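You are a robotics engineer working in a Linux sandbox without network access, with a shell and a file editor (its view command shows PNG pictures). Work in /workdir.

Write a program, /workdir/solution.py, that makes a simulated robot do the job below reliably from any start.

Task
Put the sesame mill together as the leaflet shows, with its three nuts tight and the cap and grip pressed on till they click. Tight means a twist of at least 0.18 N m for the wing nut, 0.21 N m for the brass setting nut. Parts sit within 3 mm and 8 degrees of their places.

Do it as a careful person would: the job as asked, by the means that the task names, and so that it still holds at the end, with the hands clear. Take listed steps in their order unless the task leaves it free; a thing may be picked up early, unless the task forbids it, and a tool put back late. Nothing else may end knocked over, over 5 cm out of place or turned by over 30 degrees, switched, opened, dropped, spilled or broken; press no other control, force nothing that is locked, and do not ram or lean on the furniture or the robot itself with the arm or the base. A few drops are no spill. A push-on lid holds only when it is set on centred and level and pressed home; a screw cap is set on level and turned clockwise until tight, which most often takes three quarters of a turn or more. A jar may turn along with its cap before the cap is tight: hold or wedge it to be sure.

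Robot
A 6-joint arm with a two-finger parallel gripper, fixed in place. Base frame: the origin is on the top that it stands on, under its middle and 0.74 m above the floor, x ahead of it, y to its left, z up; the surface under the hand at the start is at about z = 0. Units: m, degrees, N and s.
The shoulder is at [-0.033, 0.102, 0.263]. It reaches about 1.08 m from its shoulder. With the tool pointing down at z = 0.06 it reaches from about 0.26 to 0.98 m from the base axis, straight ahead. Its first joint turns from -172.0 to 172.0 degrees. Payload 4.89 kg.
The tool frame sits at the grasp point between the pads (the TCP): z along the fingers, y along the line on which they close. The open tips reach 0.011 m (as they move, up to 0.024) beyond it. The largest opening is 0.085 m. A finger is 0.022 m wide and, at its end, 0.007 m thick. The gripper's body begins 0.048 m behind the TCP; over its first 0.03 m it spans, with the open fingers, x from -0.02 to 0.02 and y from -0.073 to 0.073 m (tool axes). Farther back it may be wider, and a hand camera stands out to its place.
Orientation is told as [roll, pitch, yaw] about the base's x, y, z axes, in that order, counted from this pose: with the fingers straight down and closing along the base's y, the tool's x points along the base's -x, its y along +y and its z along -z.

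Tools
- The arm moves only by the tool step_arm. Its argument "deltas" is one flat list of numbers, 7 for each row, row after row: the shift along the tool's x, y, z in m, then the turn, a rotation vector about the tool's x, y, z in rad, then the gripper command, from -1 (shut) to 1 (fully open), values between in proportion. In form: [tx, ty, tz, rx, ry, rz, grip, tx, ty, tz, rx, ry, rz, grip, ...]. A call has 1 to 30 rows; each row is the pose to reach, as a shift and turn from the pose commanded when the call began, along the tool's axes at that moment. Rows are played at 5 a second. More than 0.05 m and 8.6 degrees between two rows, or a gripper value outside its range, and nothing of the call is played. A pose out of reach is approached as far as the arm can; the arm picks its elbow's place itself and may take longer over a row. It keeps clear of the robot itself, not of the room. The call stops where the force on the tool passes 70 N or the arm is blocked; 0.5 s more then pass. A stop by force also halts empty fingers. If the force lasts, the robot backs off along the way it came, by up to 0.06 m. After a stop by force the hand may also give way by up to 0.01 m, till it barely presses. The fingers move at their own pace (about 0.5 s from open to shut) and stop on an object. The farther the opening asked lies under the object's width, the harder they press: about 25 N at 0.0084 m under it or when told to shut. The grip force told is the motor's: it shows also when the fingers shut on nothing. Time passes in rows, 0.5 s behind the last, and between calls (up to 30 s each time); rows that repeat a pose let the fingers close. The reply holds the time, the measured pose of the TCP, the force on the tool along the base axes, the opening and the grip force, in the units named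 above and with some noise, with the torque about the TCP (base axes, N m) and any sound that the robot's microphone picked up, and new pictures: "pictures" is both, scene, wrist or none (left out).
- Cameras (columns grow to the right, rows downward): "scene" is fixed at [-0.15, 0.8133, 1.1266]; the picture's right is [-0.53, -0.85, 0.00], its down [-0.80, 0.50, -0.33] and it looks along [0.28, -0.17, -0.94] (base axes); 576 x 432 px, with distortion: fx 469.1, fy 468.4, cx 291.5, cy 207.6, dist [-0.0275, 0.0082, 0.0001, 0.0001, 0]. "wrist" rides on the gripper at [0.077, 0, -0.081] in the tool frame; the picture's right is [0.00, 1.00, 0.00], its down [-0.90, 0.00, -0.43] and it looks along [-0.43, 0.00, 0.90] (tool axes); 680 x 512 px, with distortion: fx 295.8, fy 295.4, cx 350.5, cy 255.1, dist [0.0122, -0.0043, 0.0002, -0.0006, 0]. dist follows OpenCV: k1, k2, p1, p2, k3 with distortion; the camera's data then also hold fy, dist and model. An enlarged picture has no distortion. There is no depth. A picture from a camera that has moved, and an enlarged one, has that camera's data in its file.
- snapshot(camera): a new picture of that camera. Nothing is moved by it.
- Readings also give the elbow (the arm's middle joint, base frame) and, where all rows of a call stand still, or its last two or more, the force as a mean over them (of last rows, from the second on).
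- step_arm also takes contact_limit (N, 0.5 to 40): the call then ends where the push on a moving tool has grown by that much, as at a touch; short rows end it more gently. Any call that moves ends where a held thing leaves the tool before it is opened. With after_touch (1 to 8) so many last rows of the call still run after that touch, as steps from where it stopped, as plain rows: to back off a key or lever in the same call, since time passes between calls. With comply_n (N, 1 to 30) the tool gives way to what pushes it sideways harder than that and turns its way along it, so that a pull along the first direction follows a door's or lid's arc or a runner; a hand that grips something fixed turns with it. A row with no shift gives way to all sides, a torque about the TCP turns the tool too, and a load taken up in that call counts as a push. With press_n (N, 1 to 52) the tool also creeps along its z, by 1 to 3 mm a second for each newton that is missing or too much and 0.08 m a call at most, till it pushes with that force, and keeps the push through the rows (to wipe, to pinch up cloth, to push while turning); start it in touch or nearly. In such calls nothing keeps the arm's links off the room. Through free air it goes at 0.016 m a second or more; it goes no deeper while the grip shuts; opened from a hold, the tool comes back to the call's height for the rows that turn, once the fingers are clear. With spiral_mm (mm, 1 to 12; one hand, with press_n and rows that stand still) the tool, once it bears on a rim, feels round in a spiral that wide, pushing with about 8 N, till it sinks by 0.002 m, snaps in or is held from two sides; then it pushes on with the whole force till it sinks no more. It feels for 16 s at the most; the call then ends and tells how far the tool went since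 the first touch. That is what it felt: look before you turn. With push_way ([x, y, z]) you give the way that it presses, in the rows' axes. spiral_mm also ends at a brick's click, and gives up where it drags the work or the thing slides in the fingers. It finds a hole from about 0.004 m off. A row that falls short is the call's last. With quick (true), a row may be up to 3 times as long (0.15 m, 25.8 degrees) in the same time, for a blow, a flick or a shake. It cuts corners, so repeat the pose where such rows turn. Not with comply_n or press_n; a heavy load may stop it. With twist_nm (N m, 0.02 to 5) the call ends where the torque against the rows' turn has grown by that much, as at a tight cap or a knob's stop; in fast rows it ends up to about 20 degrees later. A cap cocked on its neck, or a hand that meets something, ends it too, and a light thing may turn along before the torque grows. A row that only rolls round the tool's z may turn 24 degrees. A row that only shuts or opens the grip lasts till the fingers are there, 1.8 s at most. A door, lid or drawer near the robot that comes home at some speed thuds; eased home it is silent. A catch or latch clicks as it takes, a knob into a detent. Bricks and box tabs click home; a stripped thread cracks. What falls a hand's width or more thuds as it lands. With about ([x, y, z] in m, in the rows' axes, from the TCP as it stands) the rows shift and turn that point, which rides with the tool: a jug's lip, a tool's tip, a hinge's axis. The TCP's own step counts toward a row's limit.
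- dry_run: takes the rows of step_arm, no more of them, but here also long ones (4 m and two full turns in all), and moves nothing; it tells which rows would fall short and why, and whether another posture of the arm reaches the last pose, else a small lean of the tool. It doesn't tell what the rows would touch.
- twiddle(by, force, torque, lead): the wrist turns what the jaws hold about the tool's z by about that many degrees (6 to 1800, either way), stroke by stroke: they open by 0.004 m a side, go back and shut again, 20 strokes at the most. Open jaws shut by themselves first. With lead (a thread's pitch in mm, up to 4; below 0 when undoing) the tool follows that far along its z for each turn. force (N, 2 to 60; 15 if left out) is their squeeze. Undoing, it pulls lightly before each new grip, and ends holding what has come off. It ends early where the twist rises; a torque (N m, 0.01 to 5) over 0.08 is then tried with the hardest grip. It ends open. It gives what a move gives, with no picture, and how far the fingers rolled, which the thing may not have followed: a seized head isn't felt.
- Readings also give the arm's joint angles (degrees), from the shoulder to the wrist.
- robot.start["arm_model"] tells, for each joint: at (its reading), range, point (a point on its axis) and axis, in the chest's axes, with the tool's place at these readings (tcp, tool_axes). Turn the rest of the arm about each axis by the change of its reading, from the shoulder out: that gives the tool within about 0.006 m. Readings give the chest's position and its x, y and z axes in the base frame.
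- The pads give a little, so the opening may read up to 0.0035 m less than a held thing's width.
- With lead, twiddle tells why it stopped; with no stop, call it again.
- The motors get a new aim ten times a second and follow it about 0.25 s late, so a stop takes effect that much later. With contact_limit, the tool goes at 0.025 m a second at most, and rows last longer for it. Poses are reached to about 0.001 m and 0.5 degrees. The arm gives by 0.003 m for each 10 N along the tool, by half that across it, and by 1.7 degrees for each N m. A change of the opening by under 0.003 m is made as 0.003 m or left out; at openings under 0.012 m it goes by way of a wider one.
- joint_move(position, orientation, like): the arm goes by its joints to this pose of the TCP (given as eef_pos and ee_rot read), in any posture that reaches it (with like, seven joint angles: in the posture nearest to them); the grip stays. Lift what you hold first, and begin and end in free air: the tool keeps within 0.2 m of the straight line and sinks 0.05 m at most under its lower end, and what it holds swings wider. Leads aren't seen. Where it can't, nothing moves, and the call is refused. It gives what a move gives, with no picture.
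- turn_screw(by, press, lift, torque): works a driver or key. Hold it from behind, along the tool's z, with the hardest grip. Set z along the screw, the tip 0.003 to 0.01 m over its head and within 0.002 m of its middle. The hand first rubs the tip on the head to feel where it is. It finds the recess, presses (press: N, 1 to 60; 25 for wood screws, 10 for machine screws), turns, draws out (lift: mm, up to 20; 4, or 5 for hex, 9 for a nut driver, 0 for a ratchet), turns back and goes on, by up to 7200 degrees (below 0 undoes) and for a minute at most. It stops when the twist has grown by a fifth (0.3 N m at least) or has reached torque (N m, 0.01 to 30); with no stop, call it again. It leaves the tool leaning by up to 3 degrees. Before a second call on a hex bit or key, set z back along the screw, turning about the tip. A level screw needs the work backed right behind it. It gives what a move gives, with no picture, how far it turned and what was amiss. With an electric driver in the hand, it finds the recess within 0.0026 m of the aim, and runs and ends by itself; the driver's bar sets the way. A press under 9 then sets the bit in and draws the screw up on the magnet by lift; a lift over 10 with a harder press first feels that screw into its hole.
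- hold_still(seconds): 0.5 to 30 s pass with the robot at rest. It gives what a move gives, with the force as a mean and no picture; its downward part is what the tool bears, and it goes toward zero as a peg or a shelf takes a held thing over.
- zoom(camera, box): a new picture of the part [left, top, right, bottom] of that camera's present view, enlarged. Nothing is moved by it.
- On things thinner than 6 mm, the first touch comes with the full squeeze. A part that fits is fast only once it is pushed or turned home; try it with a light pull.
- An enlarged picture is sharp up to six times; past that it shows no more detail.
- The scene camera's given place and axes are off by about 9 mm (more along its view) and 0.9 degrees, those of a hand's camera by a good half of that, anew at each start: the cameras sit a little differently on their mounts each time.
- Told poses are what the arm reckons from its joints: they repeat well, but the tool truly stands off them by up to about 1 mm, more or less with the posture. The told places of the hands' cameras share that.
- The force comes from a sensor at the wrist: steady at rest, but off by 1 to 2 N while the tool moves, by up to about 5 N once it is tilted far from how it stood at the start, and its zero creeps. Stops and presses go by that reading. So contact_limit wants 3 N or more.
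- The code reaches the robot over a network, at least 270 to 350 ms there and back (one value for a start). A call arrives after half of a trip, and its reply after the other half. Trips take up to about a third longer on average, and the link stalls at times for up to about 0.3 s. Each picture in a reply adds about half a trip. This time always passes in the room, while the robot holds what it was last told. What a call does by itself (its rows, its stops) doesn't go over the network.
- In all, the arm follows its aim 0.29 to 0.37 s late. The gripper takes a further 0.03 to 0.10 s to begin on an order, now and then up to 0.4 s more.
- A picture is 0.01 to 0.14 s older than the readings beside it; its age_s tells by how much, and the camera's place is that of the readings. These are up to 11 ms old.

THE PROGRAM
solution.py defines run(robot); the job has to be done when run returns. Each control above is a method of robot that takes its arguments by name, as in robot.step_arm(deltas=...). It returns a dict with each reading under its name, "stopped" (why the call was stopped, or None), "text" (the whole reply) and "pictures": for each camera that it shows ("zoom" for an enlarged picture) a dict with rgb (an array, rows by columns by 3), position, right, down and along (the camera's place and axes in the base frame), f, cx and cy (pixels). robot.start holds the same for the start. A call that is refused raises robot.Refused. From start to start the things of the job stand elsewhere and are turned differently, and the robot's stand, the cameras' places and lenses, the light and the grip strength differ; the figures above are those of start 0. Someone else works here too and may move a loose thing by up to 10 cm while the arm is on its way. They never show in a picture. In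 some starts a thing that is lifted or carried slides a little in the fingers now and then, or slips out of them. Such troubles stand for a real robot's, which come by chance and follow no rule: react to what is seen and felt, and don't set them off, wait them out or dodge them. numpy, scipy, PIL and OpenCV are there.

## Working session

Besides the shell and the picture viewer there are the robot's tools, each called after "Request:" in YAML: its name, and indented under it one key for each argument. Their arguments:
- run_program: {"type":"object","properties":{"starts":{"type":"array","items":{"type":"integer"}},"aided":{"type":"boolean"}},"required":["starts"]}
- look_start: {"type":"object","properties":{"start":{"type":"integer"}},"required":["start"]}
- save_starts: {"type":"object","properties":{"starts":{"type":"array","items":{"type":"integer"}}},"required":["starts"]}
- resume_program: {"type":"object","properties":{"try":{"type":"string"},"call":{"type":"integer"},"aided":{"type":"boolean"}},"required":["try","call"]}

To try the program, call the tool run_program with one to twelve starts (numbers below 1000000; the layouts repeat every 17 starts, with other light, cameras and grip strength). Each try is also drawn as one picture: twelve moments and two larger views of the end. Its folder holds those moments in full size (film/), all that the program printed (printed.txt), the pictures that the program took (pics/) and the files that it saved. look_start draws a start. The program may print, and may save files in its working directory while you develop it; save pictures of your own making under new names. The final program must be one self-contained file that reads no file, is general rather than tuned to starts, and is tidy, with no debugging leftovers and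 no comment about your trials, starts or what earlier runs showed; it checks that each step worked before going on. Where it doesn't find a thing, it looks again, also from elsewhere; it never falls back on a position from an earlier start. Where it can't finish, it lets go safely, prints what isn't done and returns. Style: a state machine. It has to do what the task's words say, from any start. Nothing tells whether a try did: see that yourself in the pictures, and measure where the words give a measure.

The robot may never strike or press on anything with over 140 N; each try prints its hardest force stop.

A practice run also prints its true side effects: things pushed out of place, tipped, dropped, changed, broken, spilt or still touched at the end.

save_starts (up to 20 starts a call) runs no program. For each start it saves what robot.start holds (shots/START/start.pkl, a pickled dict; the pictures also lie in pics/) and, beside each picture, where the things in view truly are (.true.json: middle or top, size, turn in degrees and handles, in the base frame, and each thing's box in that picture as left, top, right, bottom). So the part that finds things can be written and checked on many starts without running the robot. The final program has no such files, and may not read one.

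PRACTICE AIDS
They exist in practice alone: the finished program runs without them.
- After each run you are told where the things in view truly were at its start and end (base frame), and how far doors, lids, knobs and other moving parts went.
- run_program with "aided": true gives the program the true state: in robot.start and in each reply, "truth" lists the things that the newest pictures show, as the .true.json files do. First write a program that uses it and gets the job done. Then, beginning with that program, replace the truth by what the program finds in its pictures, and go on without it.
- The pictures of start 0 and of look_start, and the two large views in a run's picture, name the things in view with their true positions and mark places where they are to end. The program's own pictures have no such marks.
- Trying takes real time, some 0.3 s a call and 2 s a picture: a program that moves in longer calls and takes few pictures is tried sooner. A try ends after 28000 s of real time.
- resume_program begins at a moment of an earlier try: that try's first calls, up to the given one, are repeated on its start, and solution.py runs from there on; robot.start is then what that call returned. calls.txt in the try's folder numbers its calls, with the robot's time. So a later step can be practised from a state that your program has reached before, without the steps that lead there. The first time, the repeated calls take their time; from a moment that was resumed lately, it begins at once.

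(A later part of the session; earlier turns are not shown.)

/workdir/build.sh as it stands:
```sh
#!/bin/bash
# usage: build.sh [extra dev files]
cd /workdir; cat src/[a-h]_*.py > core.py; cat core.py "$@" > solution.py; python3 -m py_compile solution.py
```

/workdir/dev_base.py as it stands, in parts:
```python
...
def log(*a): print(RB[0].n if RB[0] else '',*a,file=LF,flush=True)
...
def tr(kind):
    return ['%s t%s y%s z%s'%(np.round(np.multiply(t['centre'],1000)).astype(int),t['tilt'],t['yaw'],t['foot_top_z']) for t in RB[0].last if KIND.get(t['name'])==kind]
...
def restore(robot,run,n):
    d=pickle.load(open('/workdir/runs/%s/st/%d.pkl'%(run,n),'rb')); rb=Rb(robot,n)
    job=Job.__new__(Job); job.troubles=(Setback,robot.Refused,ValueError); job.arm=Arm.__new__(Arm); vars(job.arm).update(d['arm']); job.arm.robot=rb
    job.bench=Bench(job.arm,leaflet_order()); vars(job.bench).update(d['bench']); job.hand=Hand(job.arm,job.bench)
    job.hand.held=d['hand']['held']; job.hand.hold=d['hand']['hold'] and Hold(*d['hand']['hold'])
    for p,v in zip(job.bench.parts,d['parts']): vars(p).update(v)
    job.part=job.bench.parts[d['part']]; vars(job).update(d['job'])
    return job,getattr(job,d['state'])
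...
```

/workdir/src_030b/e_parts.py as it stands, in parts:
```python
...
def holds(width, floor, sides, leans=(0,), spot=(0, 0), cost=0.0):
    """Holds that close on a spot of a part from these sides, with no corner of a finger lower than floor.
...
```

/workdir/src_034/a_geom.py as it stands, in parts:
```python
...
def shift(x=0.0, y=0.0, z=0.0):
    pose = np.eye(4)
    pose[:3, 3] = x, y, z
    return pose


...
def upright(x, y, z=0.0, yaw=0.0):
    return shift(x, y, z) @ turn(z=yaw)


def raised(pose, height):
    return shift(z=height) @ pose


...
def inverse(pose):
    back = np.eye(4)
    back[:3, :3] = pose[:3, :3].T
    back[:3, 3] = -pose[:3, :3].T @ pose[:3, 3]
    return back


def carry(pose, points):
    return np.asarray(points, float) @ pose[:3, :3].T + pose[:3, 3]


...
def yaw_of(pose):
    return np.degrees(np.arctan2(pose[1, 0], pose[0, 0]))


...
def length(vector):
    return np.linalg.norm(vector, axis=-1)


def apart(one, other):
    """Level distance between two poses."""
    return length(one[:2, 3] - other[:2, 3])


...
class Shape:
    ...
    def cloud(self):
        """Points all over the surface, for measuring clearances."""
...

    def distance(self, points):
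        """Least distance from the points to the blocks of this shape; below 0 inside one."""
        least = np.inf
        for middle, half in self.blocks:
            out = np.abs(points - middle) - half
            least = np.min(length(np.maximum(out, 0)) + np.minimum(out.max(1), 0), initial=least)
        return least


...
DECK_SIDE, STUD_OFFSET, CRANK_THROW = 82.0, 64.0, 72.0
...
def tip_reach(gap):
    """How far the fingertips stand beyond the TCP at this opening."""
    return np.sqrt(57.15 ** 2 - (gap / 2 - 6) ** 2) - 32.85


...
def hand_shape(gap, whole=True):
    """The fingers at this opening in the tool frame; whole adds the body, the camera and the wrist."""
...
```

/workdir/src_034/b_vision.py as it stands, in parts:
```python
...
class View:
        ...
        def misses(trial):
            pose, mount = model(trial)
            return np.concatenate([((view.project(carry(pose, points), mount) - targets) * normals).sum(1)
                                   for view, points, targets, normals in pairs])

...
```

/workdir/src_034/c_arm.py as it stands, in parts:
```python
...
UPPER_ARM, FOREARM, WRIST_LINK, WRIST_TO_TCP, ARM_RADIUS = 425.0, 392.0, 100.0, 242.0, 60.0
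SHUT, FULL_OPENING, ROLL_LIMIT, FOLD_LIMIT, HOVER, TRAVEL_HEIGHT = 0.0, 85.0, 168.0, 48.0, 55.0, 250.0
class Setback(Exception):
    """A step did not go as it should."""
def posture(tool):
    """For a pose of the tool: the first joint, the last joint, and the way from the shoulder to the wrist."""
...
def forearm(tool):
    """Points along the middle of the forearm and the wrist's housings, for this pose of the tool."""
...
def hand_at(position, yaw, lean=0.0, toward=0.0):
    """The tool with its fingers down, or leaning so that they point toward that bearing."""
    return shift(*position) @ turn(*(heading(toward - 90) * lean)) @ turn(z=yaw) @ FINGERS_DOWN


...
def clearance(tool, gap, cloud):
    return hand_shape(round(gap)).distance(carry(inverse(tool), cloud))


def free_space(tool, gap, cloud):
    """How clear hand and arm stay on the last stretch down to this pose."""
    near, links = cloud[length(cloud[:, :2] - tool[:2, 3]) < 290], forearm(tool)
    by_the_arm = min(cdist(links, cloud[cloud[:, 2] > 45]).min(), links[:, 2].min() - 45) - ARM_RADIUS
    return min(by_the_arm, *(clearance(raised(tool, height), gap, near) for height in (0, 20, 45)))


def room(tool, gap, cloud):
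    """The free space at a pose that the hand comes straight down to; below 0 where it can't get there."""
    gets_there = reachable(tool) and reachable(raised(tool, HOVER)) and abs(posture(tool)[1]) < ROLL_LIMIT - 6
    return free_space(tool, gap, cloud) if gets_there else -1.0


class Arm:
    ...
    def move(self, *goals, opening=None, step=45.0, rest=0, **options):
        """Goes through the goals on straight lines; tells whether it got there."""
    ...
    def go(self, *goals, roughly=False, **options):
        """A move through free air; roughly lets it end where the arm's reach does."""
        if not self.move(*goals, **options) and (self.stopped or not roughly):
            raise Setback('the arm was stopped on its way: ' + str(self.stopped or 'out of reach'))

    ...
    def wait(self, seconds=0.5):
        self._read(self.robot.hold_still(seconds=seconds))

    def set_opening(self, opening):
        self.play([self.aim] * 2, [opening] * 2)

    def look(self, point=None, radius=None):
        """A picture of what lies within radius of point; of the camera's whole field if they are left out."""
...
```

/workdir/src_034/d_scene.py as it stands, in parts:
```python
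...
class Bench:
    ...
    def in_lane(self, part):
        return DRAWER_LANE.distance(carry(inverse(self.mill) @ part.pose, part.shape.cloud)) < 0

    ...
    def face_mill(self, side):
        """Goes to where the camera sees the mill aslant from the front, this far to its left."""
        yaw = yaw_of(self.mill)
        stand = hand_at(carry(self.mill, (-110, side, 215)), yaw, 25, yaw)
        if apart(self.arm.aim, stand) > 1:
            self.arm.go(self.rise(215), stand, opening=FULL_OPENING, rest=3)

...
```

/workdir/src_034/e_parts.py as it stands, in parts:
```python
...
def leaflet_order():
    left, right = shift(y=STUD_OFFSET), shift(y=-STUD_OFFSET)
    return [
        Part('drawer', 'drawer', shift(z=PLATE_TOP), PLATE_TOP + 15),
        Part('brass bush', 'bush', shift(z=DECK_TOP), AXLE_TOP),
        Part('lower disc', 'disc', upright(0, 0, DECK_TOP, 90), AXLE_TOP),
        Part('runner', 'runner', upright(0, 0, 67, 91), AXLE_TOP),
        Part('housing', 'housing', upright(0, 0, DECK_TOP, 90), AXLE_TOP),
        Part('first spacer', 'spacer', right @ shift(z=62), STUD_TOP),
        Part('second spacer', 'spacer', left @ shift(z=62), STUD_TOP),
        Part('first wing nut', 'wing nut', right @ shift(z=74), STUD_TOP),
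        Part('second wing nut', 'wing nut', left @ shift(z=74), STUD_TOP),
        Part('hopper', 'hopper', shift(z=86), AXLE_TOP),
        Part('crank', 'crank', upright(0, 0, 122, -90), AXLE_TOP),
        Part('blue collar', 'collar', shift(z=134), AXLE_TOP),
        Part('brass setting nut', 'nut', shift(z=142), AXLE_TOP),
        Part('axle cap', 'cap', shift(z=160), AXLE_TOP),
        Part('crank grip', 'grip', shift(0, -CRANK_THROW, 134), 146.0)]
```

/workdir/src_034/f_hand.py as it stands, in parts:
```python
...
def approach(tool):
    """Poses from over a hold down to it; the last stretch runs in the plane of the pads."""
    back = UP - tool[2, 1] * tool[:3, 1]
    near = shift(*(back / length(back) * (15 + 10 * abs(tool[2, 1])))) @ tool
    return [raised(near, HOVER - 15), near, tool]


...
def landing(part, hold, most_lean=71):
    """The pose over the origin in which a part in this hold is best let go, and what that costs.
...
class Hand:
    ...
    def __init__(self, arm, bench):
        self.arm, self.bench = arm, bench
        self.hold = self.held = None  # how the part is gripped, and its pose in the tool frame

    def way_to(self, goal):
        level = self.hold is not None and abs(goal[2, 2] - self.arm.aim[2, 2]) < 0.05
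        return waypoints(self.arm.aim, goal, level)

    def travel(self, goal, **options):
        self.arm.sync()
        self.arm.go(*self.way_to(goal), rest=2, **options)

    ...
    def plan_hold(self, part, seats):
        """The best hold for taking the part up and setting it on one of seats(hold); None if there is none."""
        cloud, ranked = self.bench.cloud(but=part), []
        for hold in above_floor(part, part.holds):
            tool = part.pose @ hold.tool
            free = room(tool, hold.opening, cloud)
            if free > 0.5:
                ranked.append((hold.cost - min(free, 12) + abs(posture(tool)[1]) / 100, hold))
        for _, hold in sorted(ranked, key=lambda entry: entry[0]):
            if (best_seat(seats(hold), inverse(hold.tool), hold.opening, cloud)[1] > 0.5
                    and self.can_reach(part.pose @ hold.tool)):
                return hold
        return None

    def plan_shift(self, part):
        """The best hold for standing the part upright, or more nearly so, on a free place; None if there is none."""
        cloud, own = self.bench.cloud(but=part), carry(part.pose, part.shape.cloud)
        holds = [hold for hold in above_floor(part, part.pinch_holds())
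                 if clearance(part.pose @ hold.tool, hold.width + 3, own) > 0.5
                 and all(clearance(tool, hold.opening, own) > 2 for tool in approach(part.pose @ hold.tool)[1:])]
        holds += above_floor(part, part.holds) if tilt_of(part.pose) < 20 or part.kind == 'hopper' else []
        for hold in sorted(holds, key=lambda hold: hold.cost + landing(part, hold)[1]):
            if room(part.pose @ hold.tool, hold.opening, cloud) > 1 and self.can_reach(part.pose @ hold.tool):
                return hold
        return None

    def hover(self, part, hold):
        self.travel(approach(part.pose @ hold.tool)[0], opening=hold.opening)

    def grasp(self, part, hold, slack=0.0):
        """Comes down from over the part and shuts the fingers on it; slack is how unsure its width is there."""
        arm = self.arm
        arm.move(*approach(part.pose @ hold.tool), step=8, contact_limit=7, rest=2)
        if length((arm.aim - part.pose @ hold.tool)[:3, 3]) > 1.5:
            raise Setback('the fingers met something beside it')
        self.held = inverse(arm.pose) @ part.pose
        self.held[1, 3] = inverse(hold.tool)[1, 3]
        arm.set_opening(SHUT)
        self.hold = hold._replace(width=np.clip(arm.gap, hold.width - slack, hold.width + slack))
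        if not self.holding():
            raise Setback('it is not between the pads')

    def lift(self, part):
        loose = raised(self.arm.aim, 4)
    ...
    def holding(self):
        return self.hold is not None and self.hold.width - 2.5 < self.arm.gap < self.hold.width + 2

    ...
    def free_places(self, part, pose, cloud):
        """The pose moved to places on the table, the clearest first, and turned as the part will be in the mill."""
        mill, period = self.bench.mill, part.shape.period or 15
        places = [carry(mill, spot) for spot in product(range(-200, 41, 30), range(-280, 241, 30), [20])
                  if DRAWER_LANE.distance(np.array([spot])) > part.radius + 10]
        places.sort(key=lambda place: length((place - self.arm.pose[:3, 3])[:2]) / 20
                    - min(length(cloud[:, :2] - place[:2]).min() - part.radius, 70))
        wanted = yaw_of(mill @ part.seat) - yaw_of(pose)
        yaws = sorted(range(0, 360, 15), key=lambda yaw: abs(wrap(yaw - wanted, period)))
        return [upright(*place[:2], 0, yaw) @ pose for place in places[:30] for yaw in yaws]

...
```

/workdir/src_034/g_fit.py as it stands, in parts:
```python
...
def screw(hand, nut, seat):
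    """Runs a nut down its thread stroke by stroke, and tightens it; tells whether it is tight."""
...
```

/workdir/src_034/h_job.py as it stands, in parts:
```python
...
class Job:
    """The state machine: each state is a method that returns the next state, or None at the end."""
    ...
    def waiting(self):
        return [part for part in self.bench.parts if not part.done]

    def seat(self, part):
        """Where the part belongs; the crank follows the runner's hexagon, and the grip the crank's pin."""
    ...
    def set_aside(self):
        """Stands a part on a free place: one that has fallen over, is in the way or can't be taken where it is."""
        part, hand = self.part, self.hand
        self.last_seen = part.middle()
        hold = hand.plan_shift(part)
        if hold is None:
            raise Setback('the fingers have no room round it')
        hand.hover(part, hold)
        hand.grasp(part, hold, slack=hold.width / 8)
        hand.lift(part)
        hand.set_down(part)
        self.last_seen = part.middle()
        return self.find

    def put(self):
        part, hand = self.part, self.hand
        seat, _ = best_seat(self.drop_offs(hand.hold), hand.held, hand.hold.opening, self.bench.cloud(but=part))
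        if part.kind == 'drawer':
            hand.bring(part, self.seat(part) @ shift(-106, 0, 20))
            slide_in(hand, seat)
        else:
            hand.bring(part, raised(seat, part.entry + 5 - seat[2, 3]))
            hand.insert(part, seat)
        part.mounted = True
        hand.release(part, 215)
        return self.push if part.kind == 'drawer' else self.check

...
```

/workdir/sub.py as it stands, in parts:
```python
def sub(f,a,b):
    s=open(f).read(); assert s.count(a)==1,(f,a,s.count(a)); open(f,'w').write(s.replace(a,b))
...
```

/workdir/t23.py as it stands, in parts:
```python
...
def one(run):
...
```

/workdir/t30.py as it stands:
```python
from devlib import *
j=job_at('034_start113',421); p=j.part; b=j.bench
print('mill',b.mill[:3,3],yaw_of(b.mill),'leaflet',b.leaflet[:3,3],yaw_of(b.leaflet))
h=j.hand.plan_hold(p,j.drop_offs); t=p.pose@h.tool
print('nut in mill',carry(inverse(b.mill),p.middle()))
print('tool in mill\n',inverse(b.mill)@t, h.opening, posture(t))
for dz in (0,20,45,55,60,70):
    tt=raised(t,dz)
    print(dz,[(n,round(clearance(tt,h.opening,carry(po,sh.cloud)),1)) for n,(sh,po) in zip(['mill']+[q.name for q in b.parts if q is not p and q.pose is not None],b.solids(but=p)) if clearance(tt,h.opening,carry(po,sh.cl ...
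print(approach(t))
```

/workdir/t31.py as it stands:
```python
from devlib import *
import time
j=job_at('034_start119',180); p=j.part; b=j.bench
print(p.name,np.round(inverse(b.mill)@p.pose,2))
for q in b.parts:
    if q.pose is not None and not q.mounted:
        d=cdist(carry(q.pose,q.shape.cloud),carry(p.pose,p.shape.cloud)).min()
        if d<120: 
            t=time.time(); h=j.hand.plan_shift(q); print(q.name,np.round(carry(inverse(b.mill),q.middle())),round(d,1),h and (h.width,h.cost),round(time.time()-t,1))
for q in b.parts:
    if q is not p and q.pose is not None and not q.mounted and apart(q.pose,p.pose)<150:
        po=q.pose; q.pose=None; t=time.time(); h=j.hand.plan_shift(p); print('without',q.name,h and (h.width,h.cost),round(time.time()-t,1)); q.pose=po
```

```bash
cd /workdir && cat sub.py && cat t23.py && python3 - <<'E'
from sub import *
sub(C,'''    near, links = cloud[length(cloud[:, :2] - tool[:2, 3]) < 290], forearm(tool)
    by_the_arm = min(cdist(links, cloud[cloud[:, 2] > 45]).min(), links[:, 2].min() - 45) - ARM_RADIUS
    return min(by_the_arm, *(clearance(raised(tool, height), gap, near) for height in (0, 20, 45)))
''','''    near, links = cloud[length(cloud[:, :2] - tool[:2, 3]) < 290], forearm(tool)
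    by_the_arm = min(cdist(links, cloud[cloud[:, 2] > 45]).min(), links[:, 2].min() - 45) - ARM_RADIUS
    near = near[hand_shape(round(gap)).distances(carry(inverse(raised(tool, HOVER / 2)), near)) < HOVER]
    return min(by_the_arm, *(clearance(raised(tool, height), gap, near) for height in np.linspace(0, HOVER, 10)))
''')
sub(C,'''    return hand_shape(round(gap)).distance(carry(inverse(tool), cloud))
''','''    return hand_shape(round(gap)).distances(carry(inverse(tool), cloud)).min(initial=np.inf)
''')
sub(A,'''    def distance(self, points):
        """Least distance from the points to the blocks of this shape; below 0 inside one."""
        least = np.inf
        for middle, half in self.blocks:
            out = np.abs(points - middle) - half
            least = np.min(length(np.maximum(out, 0)) + np.minimum(out.max(1), 0), initial=least)
        return least
''','''    def distances(self, points):
        """How far each point is from the blocks of this shape; below 0 inside one."""
        outs = [np.abs(points - middle) - half for middle, half in self.blocks]
        return np.min([length(np.maximum(out, 0)) + np.minimum(out.max(-1), 0) for out in outs], 0)
''')
sub(D,"DRAWER_LANE.distance(carry(inverse(self.mill) @ part.pose, part.shape.cloud)) < 0","DRAWER_LANE.distances(carry(inverse(self.mill) @ part.pose, part.shape.cloud)).min() < 0")
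sub(F,"DRAWER_LANE.distance(np.array([spot])) > part.radius + 10","DRAWER_LANE.distances(np.array(spot)) > part.radius + 10")
sub(F,'''        self.hold = self.held = None  # how the part is gripped, and its pose in the tool frame
''','''        self.hold = self.held = None  # how the part is gripped, and its pose in the tool frame
        self.misses = []  # poses of the tool in which the fingers did not get a part

    def doubt(self, tool):
        """What a hold costs more for being like those that have missed."""
        return 20 * sum(apart(miss, tool) < 15 and length((miss - tool)[:3, :3].ravel()) < 0.7 for miss in self.misses)
''')
sub(F,"ranked.append((hold.cost - min(free, 12) + abs(posture(tool)[1]) / 100, hold))","ranked.append((hold.cost + self.doubt(tool) - min(free, 12) + abs(posture(tool)[1]) / 100, hold))")
sub(F,'''        for hold in sorted(holds, key=lambda hold: hold.cost + landing(part, hold)[1]):
''','''        holds.sort(key=lambda hold: hold.cost + self.doubt(part.pose @ hold.tool) + landing(part, hold)[1])
        for hold in holds:
''')
sub(F,'''        arm = self.arm
        arm.move(*approach(part.pose @ hold.tool), step=8, contact_limit=7, rest=2)
        if length((arm.aim - part.pose @ hold.tool)[:3, 3]) > 1.5:
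            raise Setback('the fingers met something beside it')
''','''        arm, tool = self.arm, part.pose @ hold.tool
        arm.move(*approach(tool), step=8, contact_limit=7, rest=2)
        if length((arm.aim - tool)[:3, 3]) > 1.5:
            self.misses.append(tool)
            raise Setback('the fingers met something beside it')
''')
sub(F,'''        if not self.holding():
            raise Setback('it is not between the pads')
''','''        if not self.holding():
            self.misses.append(tool)
            raise Setback('it is not between the pads')
''')
sub(H,'''        hold = hand.plan_shift(part)
        if hold is None:
            raise Setback('the fingers have no room round it')
        hand.hover(part, hold)
        hand.grasp(part, hold, slack''','''        hold = hand.plan_shift(part)
        if hold is None:
            return self.make_room
        hand.hover(part, hold)
        hand.grasp(part, hold, slack''')
sub(H,'''    def put(self):
''','''    def make_room(self):
        """Goes on to the nearest loose part that stands in the fingers' way and can itself be set aside."""
        def gap(other):
            return length(other.middle() - self.part.middle()) - other.radius - self.part.radius

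        others = [other for other in self.waiting() if other is not self.part and other.pose is not None]
        for other in sorted(others, key=gap):
            if gap(other) < 60 and other.steps < self.MOST_STEPS / 4 and self.hand.plan_shift(other) is not None:
                self.part = other
                return self.set_aside
        raise Setback('the fingers have no room round it')

    def put(self):
''')
E
./build.sh dev_base.py; OMP_NUM_THREADS=1 python3 t30.py | head -12; OMP_NUM_THREADS=1 python3 t31.py
```

```text
def sub(f,a,b):
    s=open(f).read(); assert s.count(a)==1,(f,a,s.count(a)); open(f,'w').write(s.replace(a,b))
def between(f,a,b,new):
    s=open(f).read(); i=s.index(a); j=s.index(b,i) if b else len(s); open(f,'w').write(s[:i]+new+s[j:])
A,B,C,D,E,F,G,H=['src/'+n+'.py' for n in 'a_geom b_vision c_arm d_scene e_parts f_hand g_fit h_job'.split()]
"""offline: plan every part in order on each layout, as laid out and with the part moved"""
from devlib import *
import glob,sys,time
class Fake(Arm):
    def __init__(s): s.aim=hand_at((250,450,250),0); s.opening=85.; s.robot=s
    def dry_run(s,deltas): return {'text':''}
def one(run):
    n=sorted(int(f.split('/')[-1][:-4]) for f in glob.glob(run+'/st/*.pkl'))
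    n=next(k for k in n if pickle.load(open('%s/st/%d.pkl'%(run,k),'rb'))['state'] not in('find_mill','survey'))
    j=job_at(run[5:],n); j.arm=j.bench.arm=j.hand.arm=Fake(); b=j.bench; out=[]; rng=np.random.default_rng(1); tries=bad=0
    for p in b.parts:
        j.part=p
        if p.pose is None: out.append(p.kind+':unseen')
        else:
            home=p.pose; h=j.hand.plan_hold(p,j.drop_offs)
            if h is None: out.append(p.kind+(':SHIFT' if j.hand.plan_shift(p) else ':NONE'))
            elif h.cost>5: out.append('%s:c%.0f'%(p.kind,h.cost))
            cloud=b.cloud(but=p)
            for k in range(int(sys.argv[1])):
                p.pose=shift(*(heading(rng.uniform(0,360))*rng.uniform(40,100)))@home@turn(z=rng.uniform(-30,30))
                if cdist(carry(p.pose,p.shape.cloud)[:,:2],cloud[:,:2]).min()<12: continue
                tries+=1
                if j.hand.plan_hold(p,j.drop_offs) is None:
                    out.append('moved %s%s:%s'%(p.kind,np.round(p.pose[:2,3]),'shift' if j.hand.plan_shift(p) else 'NONE'))
        p.pose=j.seat(p); p.mounted=True
    return run[5:]+' %d '%tries+' '.join(out)
runs={}
for r in sorted(glob.glob('runs/02[3-7]_*')):
    if len(glob.glob(r+'/st/*.pkl'))>3: runs[int(r.split('start')[1])%17]=r
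from multiprocessing import Pool
for r in Pool(2).imap(one,[runs[k] for k in sorted(runs)]): print(r,flush=True)
mill [250.91 600.67  -0.  ] 0.012317259770626901 leaflet [434.89 720.71  -0.01] -3.9876827419744467
nut in mill [-75.9 -76.1   7. ]
tool in mill
 [[ -0.71  -0.71   0.   -75.9 ]
 [ -0.71   0.71  -0.   -76.1 ]
 [ -0.    -0.    -1.    31.92]
 [  0.     0.     0.     1.  ]] 43 (np.float64(63.213920098860925), np.float64(18.20160285642521), array([189.32, 375.02,  10.92]))
0 [('mill', np.float64(1.8)), ('housing', np.float64(27.3)), ('first wing nut', np.float64(18.7)), ('hopper', np.float64(13.5)), ('crank', np.float64(10.2))]
20 [('mill', np.float64(10.3)), ('housing', np.float64(27.4)), ('first wing nut', np.float64(26.1)), ('hopper', np.float64(27.1)), ('crank', np.float64(12.6))]
45 [('mill', np.float64(10.3)), ('first wing nut', np.float64(26.3)), ('crank', np.float64(23.2))]
55 [('mill', np.float64(14.9)), ('first wing nut', np.float64(27.3)), ('crank', np.float64(27.0))]
60 [('mill', np.float64(18.8)), ('first wing nut', np.float64(29.0)), ('crank', np.float64(27.4))]
first wing nut [[   0.9    -0.29   -0.31 -105.  ]
 [  -0.29    0.1    -0.95  -91.81]
 [   0.31    0.95    0.      6.86]
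 [   0.      0.      0.      1.  ]]
first wing nut [-108. -101.    7.] 0.0 None 1.3
blue collar [-148. -217.    4.] 102.5 (22, 0.0) 0.2
brass setting nut [-113. -124.    7.] 1.9 (32, 0.0) 0.6
crank grip [-239. -151.   18.] 110.0 (27, 0.0) 1.4
without blue collar None 1.3
without brass setting nut (np.float64(18.499999974134166), 1.5) 0.1
without crank grip None 1.2
```

```bash
cd /workdir && sed -i 's#runs/02\[3-7\]_\*#runs/0[23][0-9]_*#; s#if len(glob.glob(r+./st/\*.pkl.))>3#if len(glob.glob(r+"/st/*.pkl"))>30 and "start" in r#' t23.py && tail -5 t23.py && time OMP_NUM_THREADS=1 python3 t23.py 2
```

```text
runs={}
for r in sorted(glob.glob('runs/0[23][0-9]_*')):
    if len(glob.glob(r+"/st/*.pkl"))>30 and "start" in r: runs[int(r.split('start')[1])%17]=r
from multiprocessing import Pool
for r in Pool(2).imap(one,[runs[k] for k in sorted(runs)]): print(r,flush=True)
034_start119 26 moved housing[393. 973.]:shift
034_start103 23 
030_start36 23 drawer:c6 moved disc[  42. 1011.]:shift
034_start105 21 drawer:c6
027_start4 23 spacer:c6
030_start5 21 grip:c6
029_start23 25 drawer:c6
029_start24 21 moved housing[330. 991.]:shift
030_start42 22 
034_start111 22 moved housing[ 272. 1004.]:shift
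034_start112 22 bush:SHIFT
034_start113 25 drawer:c6 nut:c15
034_start114 24 moved disc[  35. 1005.]:shift
034_start115 21 drawer:c6
034_start116 22 moved housing[ 251. 1009.]:shift
034_start117 22 drawer:c6
034_start118 20 moved housing[310. 995.]:shift
real	5m24.698s
user	10m17.997s
sys	0m2.095s
```

```bash
cd /workdir && grep -n -E "STATE (measure_crank|tighten brass)|tighten brass" runs/034_start116/log.txt runs/034_start117/log.txt | cut -c1-260; cat dev_x.py; cat > dev_y.py <<'E'

def show(job,tag):
    job.bench.face_mill(0); job.arm.look()
    log(tag,'crank',tr('crank'),'nut',tr('nut'),'collar',tr('collar'),'runner',tr('runner'))
def run(robot):
    job,state=restore(robot,'034_start116',540)
    hand,arm,bench=job.hand,job.arm,job.bench
    show(job,'before')
    end=carry(bench.mill,(0,-CRANK_THROW,124))
    tool=hand_at(end,yaw_of(bench.mill)+90)@shift(z=-tip_reach(21))
    log('room',room(tool,36,bench.cloud(but=bench.parts[10])),posture(tool))
    hand.travel(raised(tool,40),opening=36)
    arm.move(tool,step=8,contact_limit=7,rest=2); log(arm.force,arm.stopped)
    arm.set_opening(SHUT); arm.wait(); log(arm.force,arm.gap,arm.pose[:3,3],tool[:3,3])
    arm.set_opening(36); arm.go(raised(tool,40),step=15)
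    show(job,'after')
    nut=bench.parts[12]
    log(screw(hand,nut,job.seat(nut)))
    show(job,'retightened')
E
./build.sh dev_base.py dev_y.py
```

```text
runs/034_start116/log.txt:130:442 STATE tighten brass setting nut t=1194
runs/034_start116/log.txt:131:510   tighten brass setting nut 8 142.5 [0.   0.05 0.06 0.06 0.11 0.08 0.08 0.1  0.16 0.12 0.17 0.2  0.16 0.18 0.16 0.13 0.15 0.1  0.03 0.19 0.23 0.29 0.33] 31.099999999999998
runs/034_start116/log.txt:147:539 STATE measure_crank crank grip t=1432
runs/034_start117/log.txt:186:559 STATE tighten brass setting nut t=1561
runs/034_start117/log.txt:187:607   tighten brass setting nut 8 142.2 [0.   0.24 0.35] 31.2
runs/034_start117/log.txt:203:645 STATE measure_crank crank grip t=1788

class Short(Job):
    MOST_STEPS=14
    def choose(self):
        return None if self.bench.parts[0].done else Job.choose(self)
def run(robot):
    Short(Rb(robot)).run()
```

```bash
cd /workdir && sed -i "s/'034_start116',540/'034_start116',539/" dev_y.py && ./build.sh dev_base.py dev_y.py && sed -n 536,541p runs/034_start116/calls.txt | cut -c1-150
```

```text
536 1426.5 s step_arm
537 1428.5 s step_arm
538 1431.7 s step_arm
539 1432.0 s zoom
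540 1433.8 s joint_move
541 1436.7 s step_arm
```

Request:
resume_program:
  try: "034_start116"
  call: 539
  aided: true

```text
start 116: the program ran to its end; ended at 1488 s after 26 calls; force stops 0; side effects: none; picture: runs/035_start116/film.png
truly, at the start (base frame, m): meal drawer middle [0.253, 0.438, 0.017], turned -99.0 degrees; short brass bush middle [0.16, 0.673, 0.007], turned -83.0 degrees; lower grinding disc middle [0.152, 0.863, 0.006], turned -91.0 degrees; mill runner middle [0.045, 0.725, 0.033], turned -92.0 degrees; mill housing middle [0.259, 0.96, 0.022], turned -81.0 degrees; white spacer middle [0.227, 0.275, 0.006], turned -98.0 degrees; white spacer middle [0.322, 0.211, 0.006], turned -121.0 degrees; steel hopper middle [0.239, 0.746, 0.016], turned -74.0 degrees; mill crank middle [0.296, 0.338, 0.012], turned -90.0 degrees; blue collar middle [0.149, 0.382, 0.004], turned -106.0 degrees; wing nut middle [0.105, 0.364, 0.01], turned -107.0 degrees; wing nut middle [0.178, 0.32, 0.01], turned -89.0 degrees; crank grip middle [0.104, 0.461, 0.018], turned -128.0 degrees; brass setting nut middle [0.1, 0.532, 0.007], turned -82.0 degrees; axle cap middle [0.017, 0.395, 0.008], turned -126.0 degrees
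truly, at the end (base frame, m): meal drawer middle [0.239, 0.601, 0.025], turned -90.0 degrees; mill runner middle [0.25, 0.6, 0.1], turned -91.0 degrees; mill housing middle [0.25, 0.6, 0.076], turned 90.0 degrees; white spacer middle [0.25, 0.664, 0.068], turned 141.0 degrees; white spacer middle [0.25, 0.535, 0.068], turned -46.0 degrees; steel hopper middle [0.25, 0.599, 0.102], turned -89.0 degrees; mill crank middle [0.249, 0.565, 0.134], turned -93.0 degrees; blue collar middle [0.251, 0.6, 0.138], turned -88.0 degrees; wing nut middle [0.25, 0.664, 0.083], turned -144.0 degrees; wing nut middle [0.25, 0.536, 0.083], turned -142.0 degrees; crank grip middle [0.104, 0.461, 0.018], turned -128.0 degrees; brass setting nut middle [0.25, 0.6, 0.149], turned -106.0 degrees; axle cap middle [0.25, 0.6, 0.168], turned -141.0 degrees; mill leaflet middle [0.49, 0.638, 0.133], turned -103.0 degrees
```

```bash
cd /workdir && cat runs/035_start116/log.txt | cut -c1-400
```

```text
540 before crank ['[248 565 134] t0 y-94.0 z[0.122, 0.146]'] nut ['[250 600 149] t0 y-106.0 z[0.142, 0.156]'] collar ['[251 600 138] t0 y-89.0 z[0.134, 0.142]'] runner ['[250 600 100] t0 y-91.0 z[0.067, 0.134]']
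540 room 19.216567623855912 (np.float64(56.35012024007303), np.float64(-33.58790760604537), array([246.32, 370.04, 127.13]))
543 [-0.3  0.2 -0.3] None
545 [-8.5 -0.8  1.1] 22.0 [247.4 527.7 148.3] [250.43 527.37 148.13]
549 after crank ['[249 565 134] t0 y-92.0 z[0.122, 0.146]'] nut ['[250 600 149] t0 y-105.0 z[0.142, 0.156]'] collar ['[251 600 138] t0 y-87.0 z[0.134, 0.142]'] runner ['[250 600 100] t0 y-91.0 z[0.067, 0.134]']
561   tighten brass setting nut 1 142.5 [0.   0.26 0.37] 31.099999999999998
563 True
565 retightened crank ['[249 565 134] t0 y-93.0 z[0.122, 0.146]'] nut ['[250 600 149] t0 y-106.0 z[0.142, 0.156]'] collar ['[251 600 138] t0 y-88.0 z[0.134, 0.142]'] runner ['[250 600 100] t0 y-91.0 z[0.067, 0.134]']
```

```bash
cd /workdir && python3 - <<'E'
from sub import *
sub(E,"upright(0, 0, 67, 91)","upright(0, 0, 67, 92)")
E
cat > dev_y.py <<'E'

class Short(Job):
    def choose(self):
        return None if self.target.done else Job.choose(self)
def run(robot):
    t=robot.start['time']
    r,n=('034_start119',180) if t<600 else ('034_start113',421)
    job,state=restore(robot,r,n); job.hand.misses=[]
    job.__class__=Short; Short.target=job.part
    job.run(job.take)
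E
./build.sh dev_base.py dev_y.py
```

```text
(no output)
```

Request:
resume_program:
  try: "034_start119"
  call: 180
  aided: true

```text
start 119: the program ran to its end; ended at 1353 s after 309 calls; force stops 0; side effects: none; picture: runs/036_start119/film.png
truly, at the start (base frame, m): meal drawer middle [0.305, 0.436, 0.017], turned -73.0 degrees; short brass bush middle [0.075, 0.712, 0.007], turned -86.0 degrees; lower grinding disc middle [0.083, 0.899, 0.006], turned -66.0 degrees; mill runner middle [0.085, 0.807, 0.033], turned -94.0 degrees; mill housing middle [0.401, 0.924, 0.022], turned -124.0 degrees; white spacer middle [0.167, 0.294, 0.006], turned -98.0 degrees; white spacer middle [0.258, 0.212, 0.006], turned -68.0 degrees; steel hopper middle [0.23, 0.732, 0.016], turned -82.0 degrees; mill crank middle [0.362, 0.322, 0.012], turned -82.0 degrees; blue collar middle [0.102, 0.384, 0.004], turned -114.0 degrees; wing nut middle [0.089, 0.445, 0.01], turned -86.0 degrees; wing nut middle [0.297, 0.28, 0.01], turned -89.0 degrees; crank grip middle [0.011, 0.449, 0.018], turned -109.0 degrees; brass setting nut middle [0.137, 0.476, 0.007], turned -53.0 degrees; axle cap middle [0.214, 0.323, 0.008], turned -98.0 degrees
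truly, at the end (base frame, m): meal drawer middle [0.239, 0.6, 0.025], turned -90.0 degrees; mill runner middle [0.25, 0.6, 0.1], turned -149.0 degrees; mill housing middle [0.25, 0.601, 0.076], turned 90.0 degrees; white spacer middle [0.25, 0.536, 0.068], turned -69.0 degrees; white spacer middle [0.251, 0.664, 0.068], turned -38.0 degrees; steel hopper middle [0.23, 0.732, 0.016], turned -82.0 degrees; mill crank middle [0.362, 0.322, 0.012], turned -82.0 degrees; blue collar middle [0.102, 0.384, 0.004], turned -114.0 degrees; wing nut middle [0.05, 0.777, 0.007], turned 0.0 degrees; wing nut middle [0.297, 0.28, 0.01], turned -89.0 degrees; crank grip middle [0.011, 0.449, 0.018], turned -109.0 degrees; brass setting nut middle [0.213, 0.497, 0.007], turned 143.0 degrees
brass setting nut: the arm was stopped on its way: stopped in row 5: the held thing left the tool; the commanded pose is now the measured one
first wing nut: the fingers met something beside it
first wing nut: the arm was stopped on its way: stopped in row 6: the held thing left the tool; the commanded pose is now the measured one
Not done: first wing nut, second wing nut, hopper, crank, blue collar, brass setting nut, axle cap, crank grip
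```

Request:
resume_program:
  try: "034_start113"
  call: 421
  aided: true

```text
start 113: the program ran to its end; ended at 1804 s after 229 calls; force stops 0; side effects: none; picture: runs/037_start113/film.png
truly, at the start (base frame, m): meal drawer middle [0.26, 0.453, 0.017], turned -94.0 degrees; short brass bush middle [0.174, 0.787, 0.007], turned -81.0 degrees; lower grinding disc middle [0.064, 0.907, 0.006], turned -117.0 degrees; mill runner middle [0.061, 0.798, 0.033], turned -111.0 degrees; mill housing middle [0.188, 0.922, 0.022], turned -97.0 degrees; white spacer middle [0.207, 0.308, 0.006], turned -80.0 degrees; white spacer middle [0.405, 0.277, 0.006], turned -64.0 degrees; steel hopper middle [0.28, 0.736, 0.016], turned -123.0 degrees; mill crank middle [0.358, 0.44, 0.012], turned -96.0 degrees; blue collar middle [0.016, 0.372, 0.004], turned -105.0 degrees; wing nut middle [0.255, 0.337, 0.01], turned -120.0 degrees; wing nut middle [0.297, 0.375, 0.01], turned -100.0 degrees; crank grip middle [0.184, 0.387, 0.018], turned -105.0 degrees; brass setting nut middle [0.175, 0.524, 0.007], turned -107.0 degrees; axle cap middle [0.102, 0.384, 0.008], turned -60.0 degrees; thumb nut middle [0.223, 0.126, 0.009], turned 180.0 degrees
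truly, at the end (base frame, m): meal drawer middle [0.239, 0.6, 0.025], turned -90.0 degrees; mill runner middle [0.251, 0.6, 0.1], turned -150.0 degrees; mill housing middle [0.251, 0.6, 0.076], turned -90.0 degrees; white spacer middle [0.25, 0.536, 0.068], turned -35.0 degrees; white spacer middle [0.25, 0.664, 0.068], turned -168.0 degrees; steel hopper middle [0.25, 0.6, 0.102], turned -122.0 degrees; mill crank middle [0.251, 0.566, 0.134], turned -90.0 degrees; blue collar middle [0.25, 0.6, 0.138], turned -151.0 degrees; wing nut middle [0.25, 0.664, 0.083], turned -138.0 degrees; wing nut middle [0.25, 0.536, 0.083], turned -138.0 degrees; crank grip middle [0.184, 0.387, 0.018], turned -105.0 degrees; brass setting nut middle [0.25, 0.6, 0.149], turned 116.0 degrees; axle cap middle [0.102, 0.384, 0.008], turned -60.0 degrees; mill leaflet middle [0.527, 0.713, 0.133], turned -93.0 degrees
brass setting nut: the arm was stopped on its way: stopped in row 4: the held thing left the tool; the commanded pose is now the measured one
brass setting nut: the arm was stopped on its way: stopped in row 5: the held thing left the tool; the commanded pose is now the measured one
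```

```bash
cd /workdir && cut -c1-230 runs/036_start119/log.txt
```

```text
180 STATE take first wing nut t=458
180 STATE set_aside first wing nut t=458
180 STATE make_room first wing nut t=458
181 STATE set_aside brass setting nut t=458
189     > step_arm stopped in row 5: the held thing left the tool; the commanded pose is now the measured one
189 STATE recover brass setting nut t=478
193 STATE find brass setting nut t=483
197   found brass setting nut 0.75/0.93[213. 497.   7.]t0 0.39/0.65[214. 498.   7.]t180 0.21/0.56[195. 607.  15.]t180
203   found brass setting nut 0.39/0.79[213. 497.   7.]t0 0.05/0.29[212. 497.   7.]t180 0.02/0.30[223. 498.  16.]t90
203   examine brass setting nut [0.39 0.39] 0.79 | est [213.3 497.1   7. ] true [213 497   7] t0 y143.0 z[0.0, 0.014]
203 STATE choose brass setting nut t=512
203 STATE take first wing nut t=512
203 STATE set_aside first wing nut t=512
208 STATE recover first wing nut t=524
212 STATE find first wing nut t=531
216   found first wing nut 0.48/0.82[273. 643.  64.]t0 0.36/0.78[134. 521.   7.]t90 0.32/0.74[282. 659.  61.]t90
222   found first wing nut 0.02/0.21[272. 646.  61.]t120 0.02/0.20[270. 647.  61.]t90 0.01/0.22[267. 635.  64.]t0
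222   examine first wing nut [0.02 0.02] 0.21 | est [271.6 645.6  60.7] true [134 522   7] t90 y45.0 z[-0.005, 0.018] [297 280  10] t0 y-89.0 z[0.0, 0.019]
229   found first wing nut 0.33/0.80[134. 522.   7.]t90 0.10/0.48[135. 522.   7.]t90 0.05/0.36[133. 523.   7.]t120
229   examine first wing nut [0.33 0.33] 0.8 | est [134.4 521.6   6.9] true [134 522   7] t90 y45.0 z[-0.005, 0.018] [297 280  10] t0 y-89.0 z[0.0, 0.019]
229 STATE take first wing nut t=592
229 STATE set_aside first wing nut t=592
238     > step_arm heard: thud
238     > step_arm stopped in row 6: the held thing left the tool; the commanded pose is now the measured one
238 STATE recover first wing nut t=614
242 STATE find first wing nut t=620
246   found first wing nut 0.48/0.88[ -3. 582.   7.]t90 0.31/0.85[284. 620.  61.]t120 0.26/0.74[279. 632.  61.]t90
252   found first wing nut 0.31/0.77[ -3. 582.   7.]t90 0.10/0.51[ -3. 582.   7.]t90 0.05/0.40[ -3. 581.   7.]t120
252   examine first wing nut [0.31 0.31] 0.77 | est [ -2.7 582.2   6.8] true [ -3 582   7] t90 y2.0 z[-0.005, 0.018] [297 280  10] t0 y-89.0 z[0.0, 0.019]
252 STATE take first wing nut t=655
252 STATE set_aside first wing nut t=655
264 STATE find first wing nut t=687
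268   found first wing nut 0.42/0.79[ 50. 722.   7.]t90 0.27/0.66[ 50. 722.   7.]t90 0.18/0.57[ 50. 723.   7.]t120
274   found first wing nut 0.30/0.76[ 50. 721.   7.]t90 0.08/0.46[ 50. 721.   7.]t90 0.05/0.37[ 49. 720.   7.]t120
274   examine first wing nut [0.3 0.3] 0.76 | est [ 49.5 721.4   6.8] true [ 50 722   7] t90 y4.0 z[-0.005, 0.018] [297 280  10] t0 y-89.0 z[0.0, 0.019]
274 STATE take first wing nut t=718
274 STATE set_aside first wing nut t=718
285 STATE find first wing nut t=748
289   found first wing nut 0.46/0.79[ 46. 719.   7.]t90 0.29/0.62[ 45. 720.   7.]t90 0.20/0.57[ 46. 720.   7.]t120
295   found first wing nut 0.33/0.79[ 46. 719.   7.]t90 0.11/0.49[ 45. 719.   7.]t90 0.08/0.43[ 46. 719.   7.]t120
295   examine first wing nut [0.33 0.33] 0.79 | est [ 46.  719.1   6.9] true [ 46 719   7] t90 y-4.0 z[-0.005, 0.018] [297 280  10] t0 y-89.0 z[0.0, 0.019]
295 STATE take first wing nut t=778
295 STATE set_aside first wing nut t=778
306 STATE find first wing nut t=808
310   found first wing nut 0.42/0.75[ 55. 719.   7.]t90 0.28/0.64[ 55. 719.   7.]t90 0.19/0.56[ 54. 719.   7.]t120
316   found first wing nut 0.32/0.79[ 55. 719.   7.]t90 0.11/0.52[ 55. 719.   7.]t90 0.05/0.36[ 55. 718.   7.]t120
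316   examine first wing nut [0.32 0.32] 0.79 | est [ 54.6 718.6   6.8] true [ 54 719   7] t90 y16.0 z[-0.005, 0.018] [297 280  10] t0 y-89.0 z[0.0, 0.019]
316 STATE take first wing nut t=837
316 STATE set_aside first wing nut t=837
328 STATE find first wing nut t=868
332   found first wing nut 0.46/0.81[ 44. 720.   7.]t90 0.27/0.61[ 44. 720.   7.]t90 0.19/0.57[ 44. 721.   7.]t120
338   found first wing nut 0.35/0.83[ 44. 720.   7.]t90 0.10/0.49[ 44. 720.   7.]t90 0.07/0.42[ 44. 720.   7.]t120
338   examine first wing nut [0.35 0.35] 0.83 | est [ 44.3 720.4   6.9] true [ 44 720   7] t90 y-3.0 z[-0.005, 0.018] [297 280  10] t0 y-89.0 z[0.0, 0.019]
338 STATE take first wing nut t=898
338 STATE set_aside first wing nut t=898
349 STATE find first wing nut t=928
353   found first wing nut 0.40/0.72[ 51. 721.   7.]t90 0.26/0.60[ 52. 721.   7.]t90 0.18/0.54[ 51. 722.   7.]t120
359   found first wing nut 0.32/0.79[ 51. 721.   7.]t90 0.12/0.56[ 51. 721.   7.]t90 0.05/0.38[ 51. 720.   7.]t120
359   examine first wing nut [0.32 0.32] 0.79 | est [ 51.2 721.    6.8] true [ 51 721   7] t90 y21.0 z[-0.005, 0.018] [297 280  10] t0 y-89.0 z[0.0, 0.019]
359 STATE take first wing nut t=960
359 STATE set_aside first wing nut t=960
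370 STATE find first wing nut t=991
374   found first wing nut 0.35/0.75[ 49. 725.   7.]t120 0.14/0.57[ 43. 729.   7.]t90 0.14/0.59[ 48. 725.   7.]t90
380   found first wing nut 0.30/0.82[ 49. 725.   7.]t120 0.06/0.41[ 49. 726.   7.]t90 0.06/0.42[ 49. 726.   7.]t90
380   examine first wing nut [0.3 0.3] 0.82 | est [ 48.8 724.7   6.7] true [ 49 725   7] t121 y-14.0 z[-0.004, 0.017] [297 280  10] t0 y-89.0 z[0.0, 0.019]
380 STATE take first wing nut t=1024
380 STATE set_aside first wing nut t=1024
391 STATE find first wing nut t=1056
395   found first wing nut 0.46/0.82[ 53. 743.   7.]t90 0.28/0.58[ 54. 743.   7.]t90 0.20/0.57[ 53. 744.   7.]t120
401   found first wing nut 0.30/0.76[ 53. 744.   7.]t90 0.09/0.50[ 53. 744.   7.]t90 0.06/0.39[ 53. 743.   7.]t120
401   examine first wing nut [0.3 0.3] 0.76 | est [ 53.4 743.6   6.8] true [ 53 744   7] t90 y-12.0 z[-0.005, 0.018] [297 280  10] t0 y-89.0 z[0.0, 0.019]
401 STATE take first wing nut t=1087
401 STATE set_aside first wing nut t=1087
412 STATE find first wing nut t=1118
416   found first wing nut 0.34/0.72[ 49. 756.   7.]t120 0.13/0.59[ 49. 756.   7.]t90 0.12/0.51[ 41. 760.   7.]t90
422   found first wing nut 0.30/0.82[ 49. 756.   7.]t120 0.07/0.43[ 50. 757.   7.]t90 0.06/0.42[ 50. 757.   7.]t90
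422   examine first wing nut [0.3 0.3] 0.82 | est [ 49.3 756.    6.7] true [ 49 756   7] t121 y-12.0 z[-0.004, 0.017] [297 280  10] t0 y-89.0 z[0.0, 0.019]
422 STATE take first wing nut t=1150
422 STATE set_aside first wing nut t=1150
433 STATE find first wing nut t=1183
437   found first wing nut 0.37/0.78[ 50. 776.   7.]t120 0.14/0.58[ 50. 775.   7.]t90 0.13/0.60[ 50. 776.   7.]t90
443   found first wing nut 0.30/0.83[ 50. 776.   7.]t120 0.07/0.41[ 51. 778.   7.]t90 0.05/0.40[ 51. 777.   7.]t90
443   examine first wing nut [0.3 0.3] 0.83 | est [ 50.5 776.2   6.7] true [ 50 776   7] t121 y-1.0 z[-0.004, 0.017] [297 280  10] t0 y-89.0 z[0.0, 0.019]
443 STATE take first wing nut t=1215
443 STATE set_aside first wing nut t=1215
454 STATE find first wing nut t=1248
458   found first wing nut 0.36/0.76[ 50. 777.   7.]t120 0.15/0.50[130. 652.  15.]t120 0.14/0.49[132. 654.  15.]t90
464   found first wing nut 0.29/0.82[ 50. 777.   7.]t120 0.07/0.44[ 50. 778.   7.]t90 0.06/0.44[ 50. 778.   7.]t90
464   examine first wing nut [0.29 0.29] 0.82 | est [ 50.4 777.1   6.7] true [ 50 777   7] t121 y-1.0 z[-0.004, 0.017] [297 280  10] t0 y-89.0 z[0.0, 0.019]
464 STATE take first wing nut t=1279
464 STATE set_aside first wing nut t=1279
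475 STATE find first wing nut t=1312
479   found first wing nut 0.36/0.78[ 50. 777.   7.]t120 0.13/0.55[ 50. 775.   7.]t90 0.12/0.49[ 41. 778.   7.]t90
485   found first wing nut 0.30/0.82[ 50. 777.   7.]t120 0.06/0.41[ 51. 778.   7.]t90 0.05/0.40[ 51. 778.   7.]t90
485   examine first wing nut [0.3 0.3] 0.82 | est [ 50.3 776.6   6.7] true [ 50 777   7] t121 y0.0 z[-0.004, 0.017] [297 280  10] t0 y-89.0 z[0.0, 0.019]
```

```bash
cd /workdir && cut -c1-200 runs/037_start113/log.txt
```

```text
421 STATE take brass setting nut t=1142
424   confirm brass setting nut [ 0.27 -0.25  0.  ] 0.71 | est [175.3 524.3   7. ] true [175 524   7] t0 y-107.0 z[0.0, 0.014]
427 STATE put brass setting nut t=1161
428     > step_arm stopped in row 4: the held thing left the tool; the commanded pose is now the measured one
428 STATE recover brass setting nut t=1162
432 STATE find brass setting nut t=1168
436   found brass setting nut 0.73/0.85[198. 498.   7.]t0 0.68/0.91[197. 498.   7.]t180 0.40/1.00[304. 543.  15.]t0
442   found brass setting nut 0.46/0.86[197. 497.   7.]t180 0.12/0.41[197. 498.   7.]t0 0.02/0.30[209. 497.  16.]t90
442   examine brass setting nut [0.46 0.46] 0.86 | est [197.2 497.5   7. ] true [197 497   7] t180 y-157.0 z[0.0, 0.014]
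442 STATE take brass setting nut t=1197
442 STATE set_aside brass setting nut t=1197
450     > step_arm stopped in row 5: the held thing left the tool; the commanded pose is now the measured one
450 STATE recover brass setting nut t=1217
454 STATE find brass setting nut t=1223
458   found brass setting nut 0.68/0.80[215. 497.   7.]t0 0.64/0.88[215. 498.   7.]t180 0.33/1.00[303. 546.  15.]t0
464   found brass setting nut 0.46/0.89[215. 497.   7.]t180 0.15/0.52[215. 496.   7.]t0 0.02/0.28[203. 500.  16.]t90
464   examine brass setting nut [0.46 0.46] 0.89 | est [215.2 497.5   7. ] true [215 497   7] t180 y-165.0 z[0.0, 0.014]
464 STATE take brass setting nut t=1254
464 STATE set_aside brass setting nut t=1254
477 STATE find brass setting nut t=1291
481   found brass setting nut 0.15/0.62[262. 540.  24.]t90 0.13/0.44[306. 578.  70.]t90 0.12/0.41[288. 408.   7.]t180
487   found brass setting nut 0.00/0.00[265. 534.   7.]t0 0.00/0.00[264. 537.   7.]t180 0.00/0.00[267. 545.  15.]t0
487   examine brass setting nut [0.   0.01] 0.22 | est [264.7 534.    7. ] true [290 407  16] t90 y61.0 z[-0.005, 0.037]
494   found brass setting nut 0.08/0.40[308. 574.  24.]t90 0.04/0.45[299. 571.  15.]t0 0.04/0.42[302. 564.  15.]t180
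494   examine brass setting nut [0.08 0.08] 0.4 | est [308.3 574.   23.9] true [290 407  16] t90 y61.0 z[-0.005, 0.037]
501   found brass setting nut 0.20/0.65[288. 410.  16.]t90 0.04/0.32[292. 407.   7.]t180 0.03/0.28[294. 406.   7.]t0
501   examine brass setting nut [0.2 0.2] 0.65 | est [287.7 409.7  15.9] true [290 407  16] t90 y61.0 z[-0.005, 0.037]
501 STATE take brass setting nut t=1369
501 STATE set_aside brass setting nut t=1369
512 STATE find brass setting nut t=1401
516   found brass setting nut 0.66/0.88[291. 411.   7.]t180 0.61/0.74[291. 410.   7.]t0 0.16/0.48[313. 556.  24.]t90
522   found brass setting nut 0.48/0.86[291. 410.   7.]t180 0.12/0.40[292. 410.   7.]t0 0.02/0.26[303. 412.  16.]t90
522   examine brass setting nut [0.48 0.48] 0.86
522 STATE take brass setting nut t=1428
522 STATE set_aside brass setting nut t=1428
533 STATE find brass setting nut t=1458
537   found brass setting nut 0.19/0.47[314. 550.  24.]t90 0.13/0.43[313. 546.  24.]t90 0.13/0.57[264. 551.  15.]t180
543   found brass setting nut 0.04/0.64[298. 549.  15.]t180 0.02/0.27[306. 541.   7.]t0 0.02/0.35[311. 556.  15.]t0
543   examine brass setting nut [0.04 0.07] 0.38 | est [307.6 541.3  10.2] true [292 411  16] t90 y90.0 z[-0.004, 0.037]
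550   found brass setting nut 0.01/0.39[276. 541.   7.]t180 0.00/0.00[266. 541.   7.]t0 0.00/0.00[268. 543.  15.]t180
550   examine brass setting nut [0.01 0.01] 0.39 | est [276.1 541.2   7. ] true [292 411  16] t90 y90.0 z[-0.004, 0.037]
557   found brass setting nut 0.36/0.87[293. 411.  16.]t90 0.04/0.30[290. 411.   7.]t0 0.03/0.31[295. 412.   7.]t180
557   examine brass setting nut [0.36 0.36] 0.87 | est [292.6 411.2  15.9] true [292 411  16] t90 y90.0 z[-0.004, 0.037]
557 STATE take brass setting nut t=1535
557 STATE set_aside brass setting nut t=1535
568 STATE find brass setting nut t=1566
572   found brass setting nut 0.77/0.92[291. 411.   7.]t0 0.31/0.59[291. 412.   7.]t180 0.17/0.48[305. 571.  70.]t90
578   found brass setting nut 0.41/0.76[291. 411.   7.]t0 0.06/0.29[292. 411.   7.]t180 0.02/0.27[301. 410.  16.]t90
578   examine brass setting nut [0.41 0.41] 0.76 | est [291.1 411.2   7. ] true [290 411   7] t0 y72.0 z[0.0, 0.014]
578 STATE take brass setting nut t=1594
581   confirm brass setting nut [ 0.12 -0.06  0.  ] 0.69 | est [291.2 411.2   7. ] true [290 411   7] t0 y72.0 z[0.0, 0.014]
584 STATE put brass setting nut t=1613
586   inspect brass setting nut [ 0.21  0.06 -0.27  0.07 -0.  ] 0.82 | est [250.8 600.6 180.8] true [250 600 181] t0 y86.0 z[0.173, 0.188]
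591 STATE check brass setting nut t=1627
593   seated brass setting nut [-0.04 -0.12  7.67  0.  ] 0.81 | est [250.9 600.5 156.7] true [250 600 156] t0 y86.0 z[0.149, 0.163]
593 STATE tighten brass setting nut t=1631
646   tighten brass setting nut 8 142.4 [0.   0.06 0.14 0.18 0.2  0.23 0.28 0.32 0.39] 31.2
648 STATE check brass setting nut t=1796
650   seated brass setting nut [-0.03 -0.15  0.24 -0.  ] 0.87 | est [250.9 600.5 149.2] true [250 600 149] t0 y116.0 z[0.142, 0.156]
650 STATE choose brass setting nut t=1803
```

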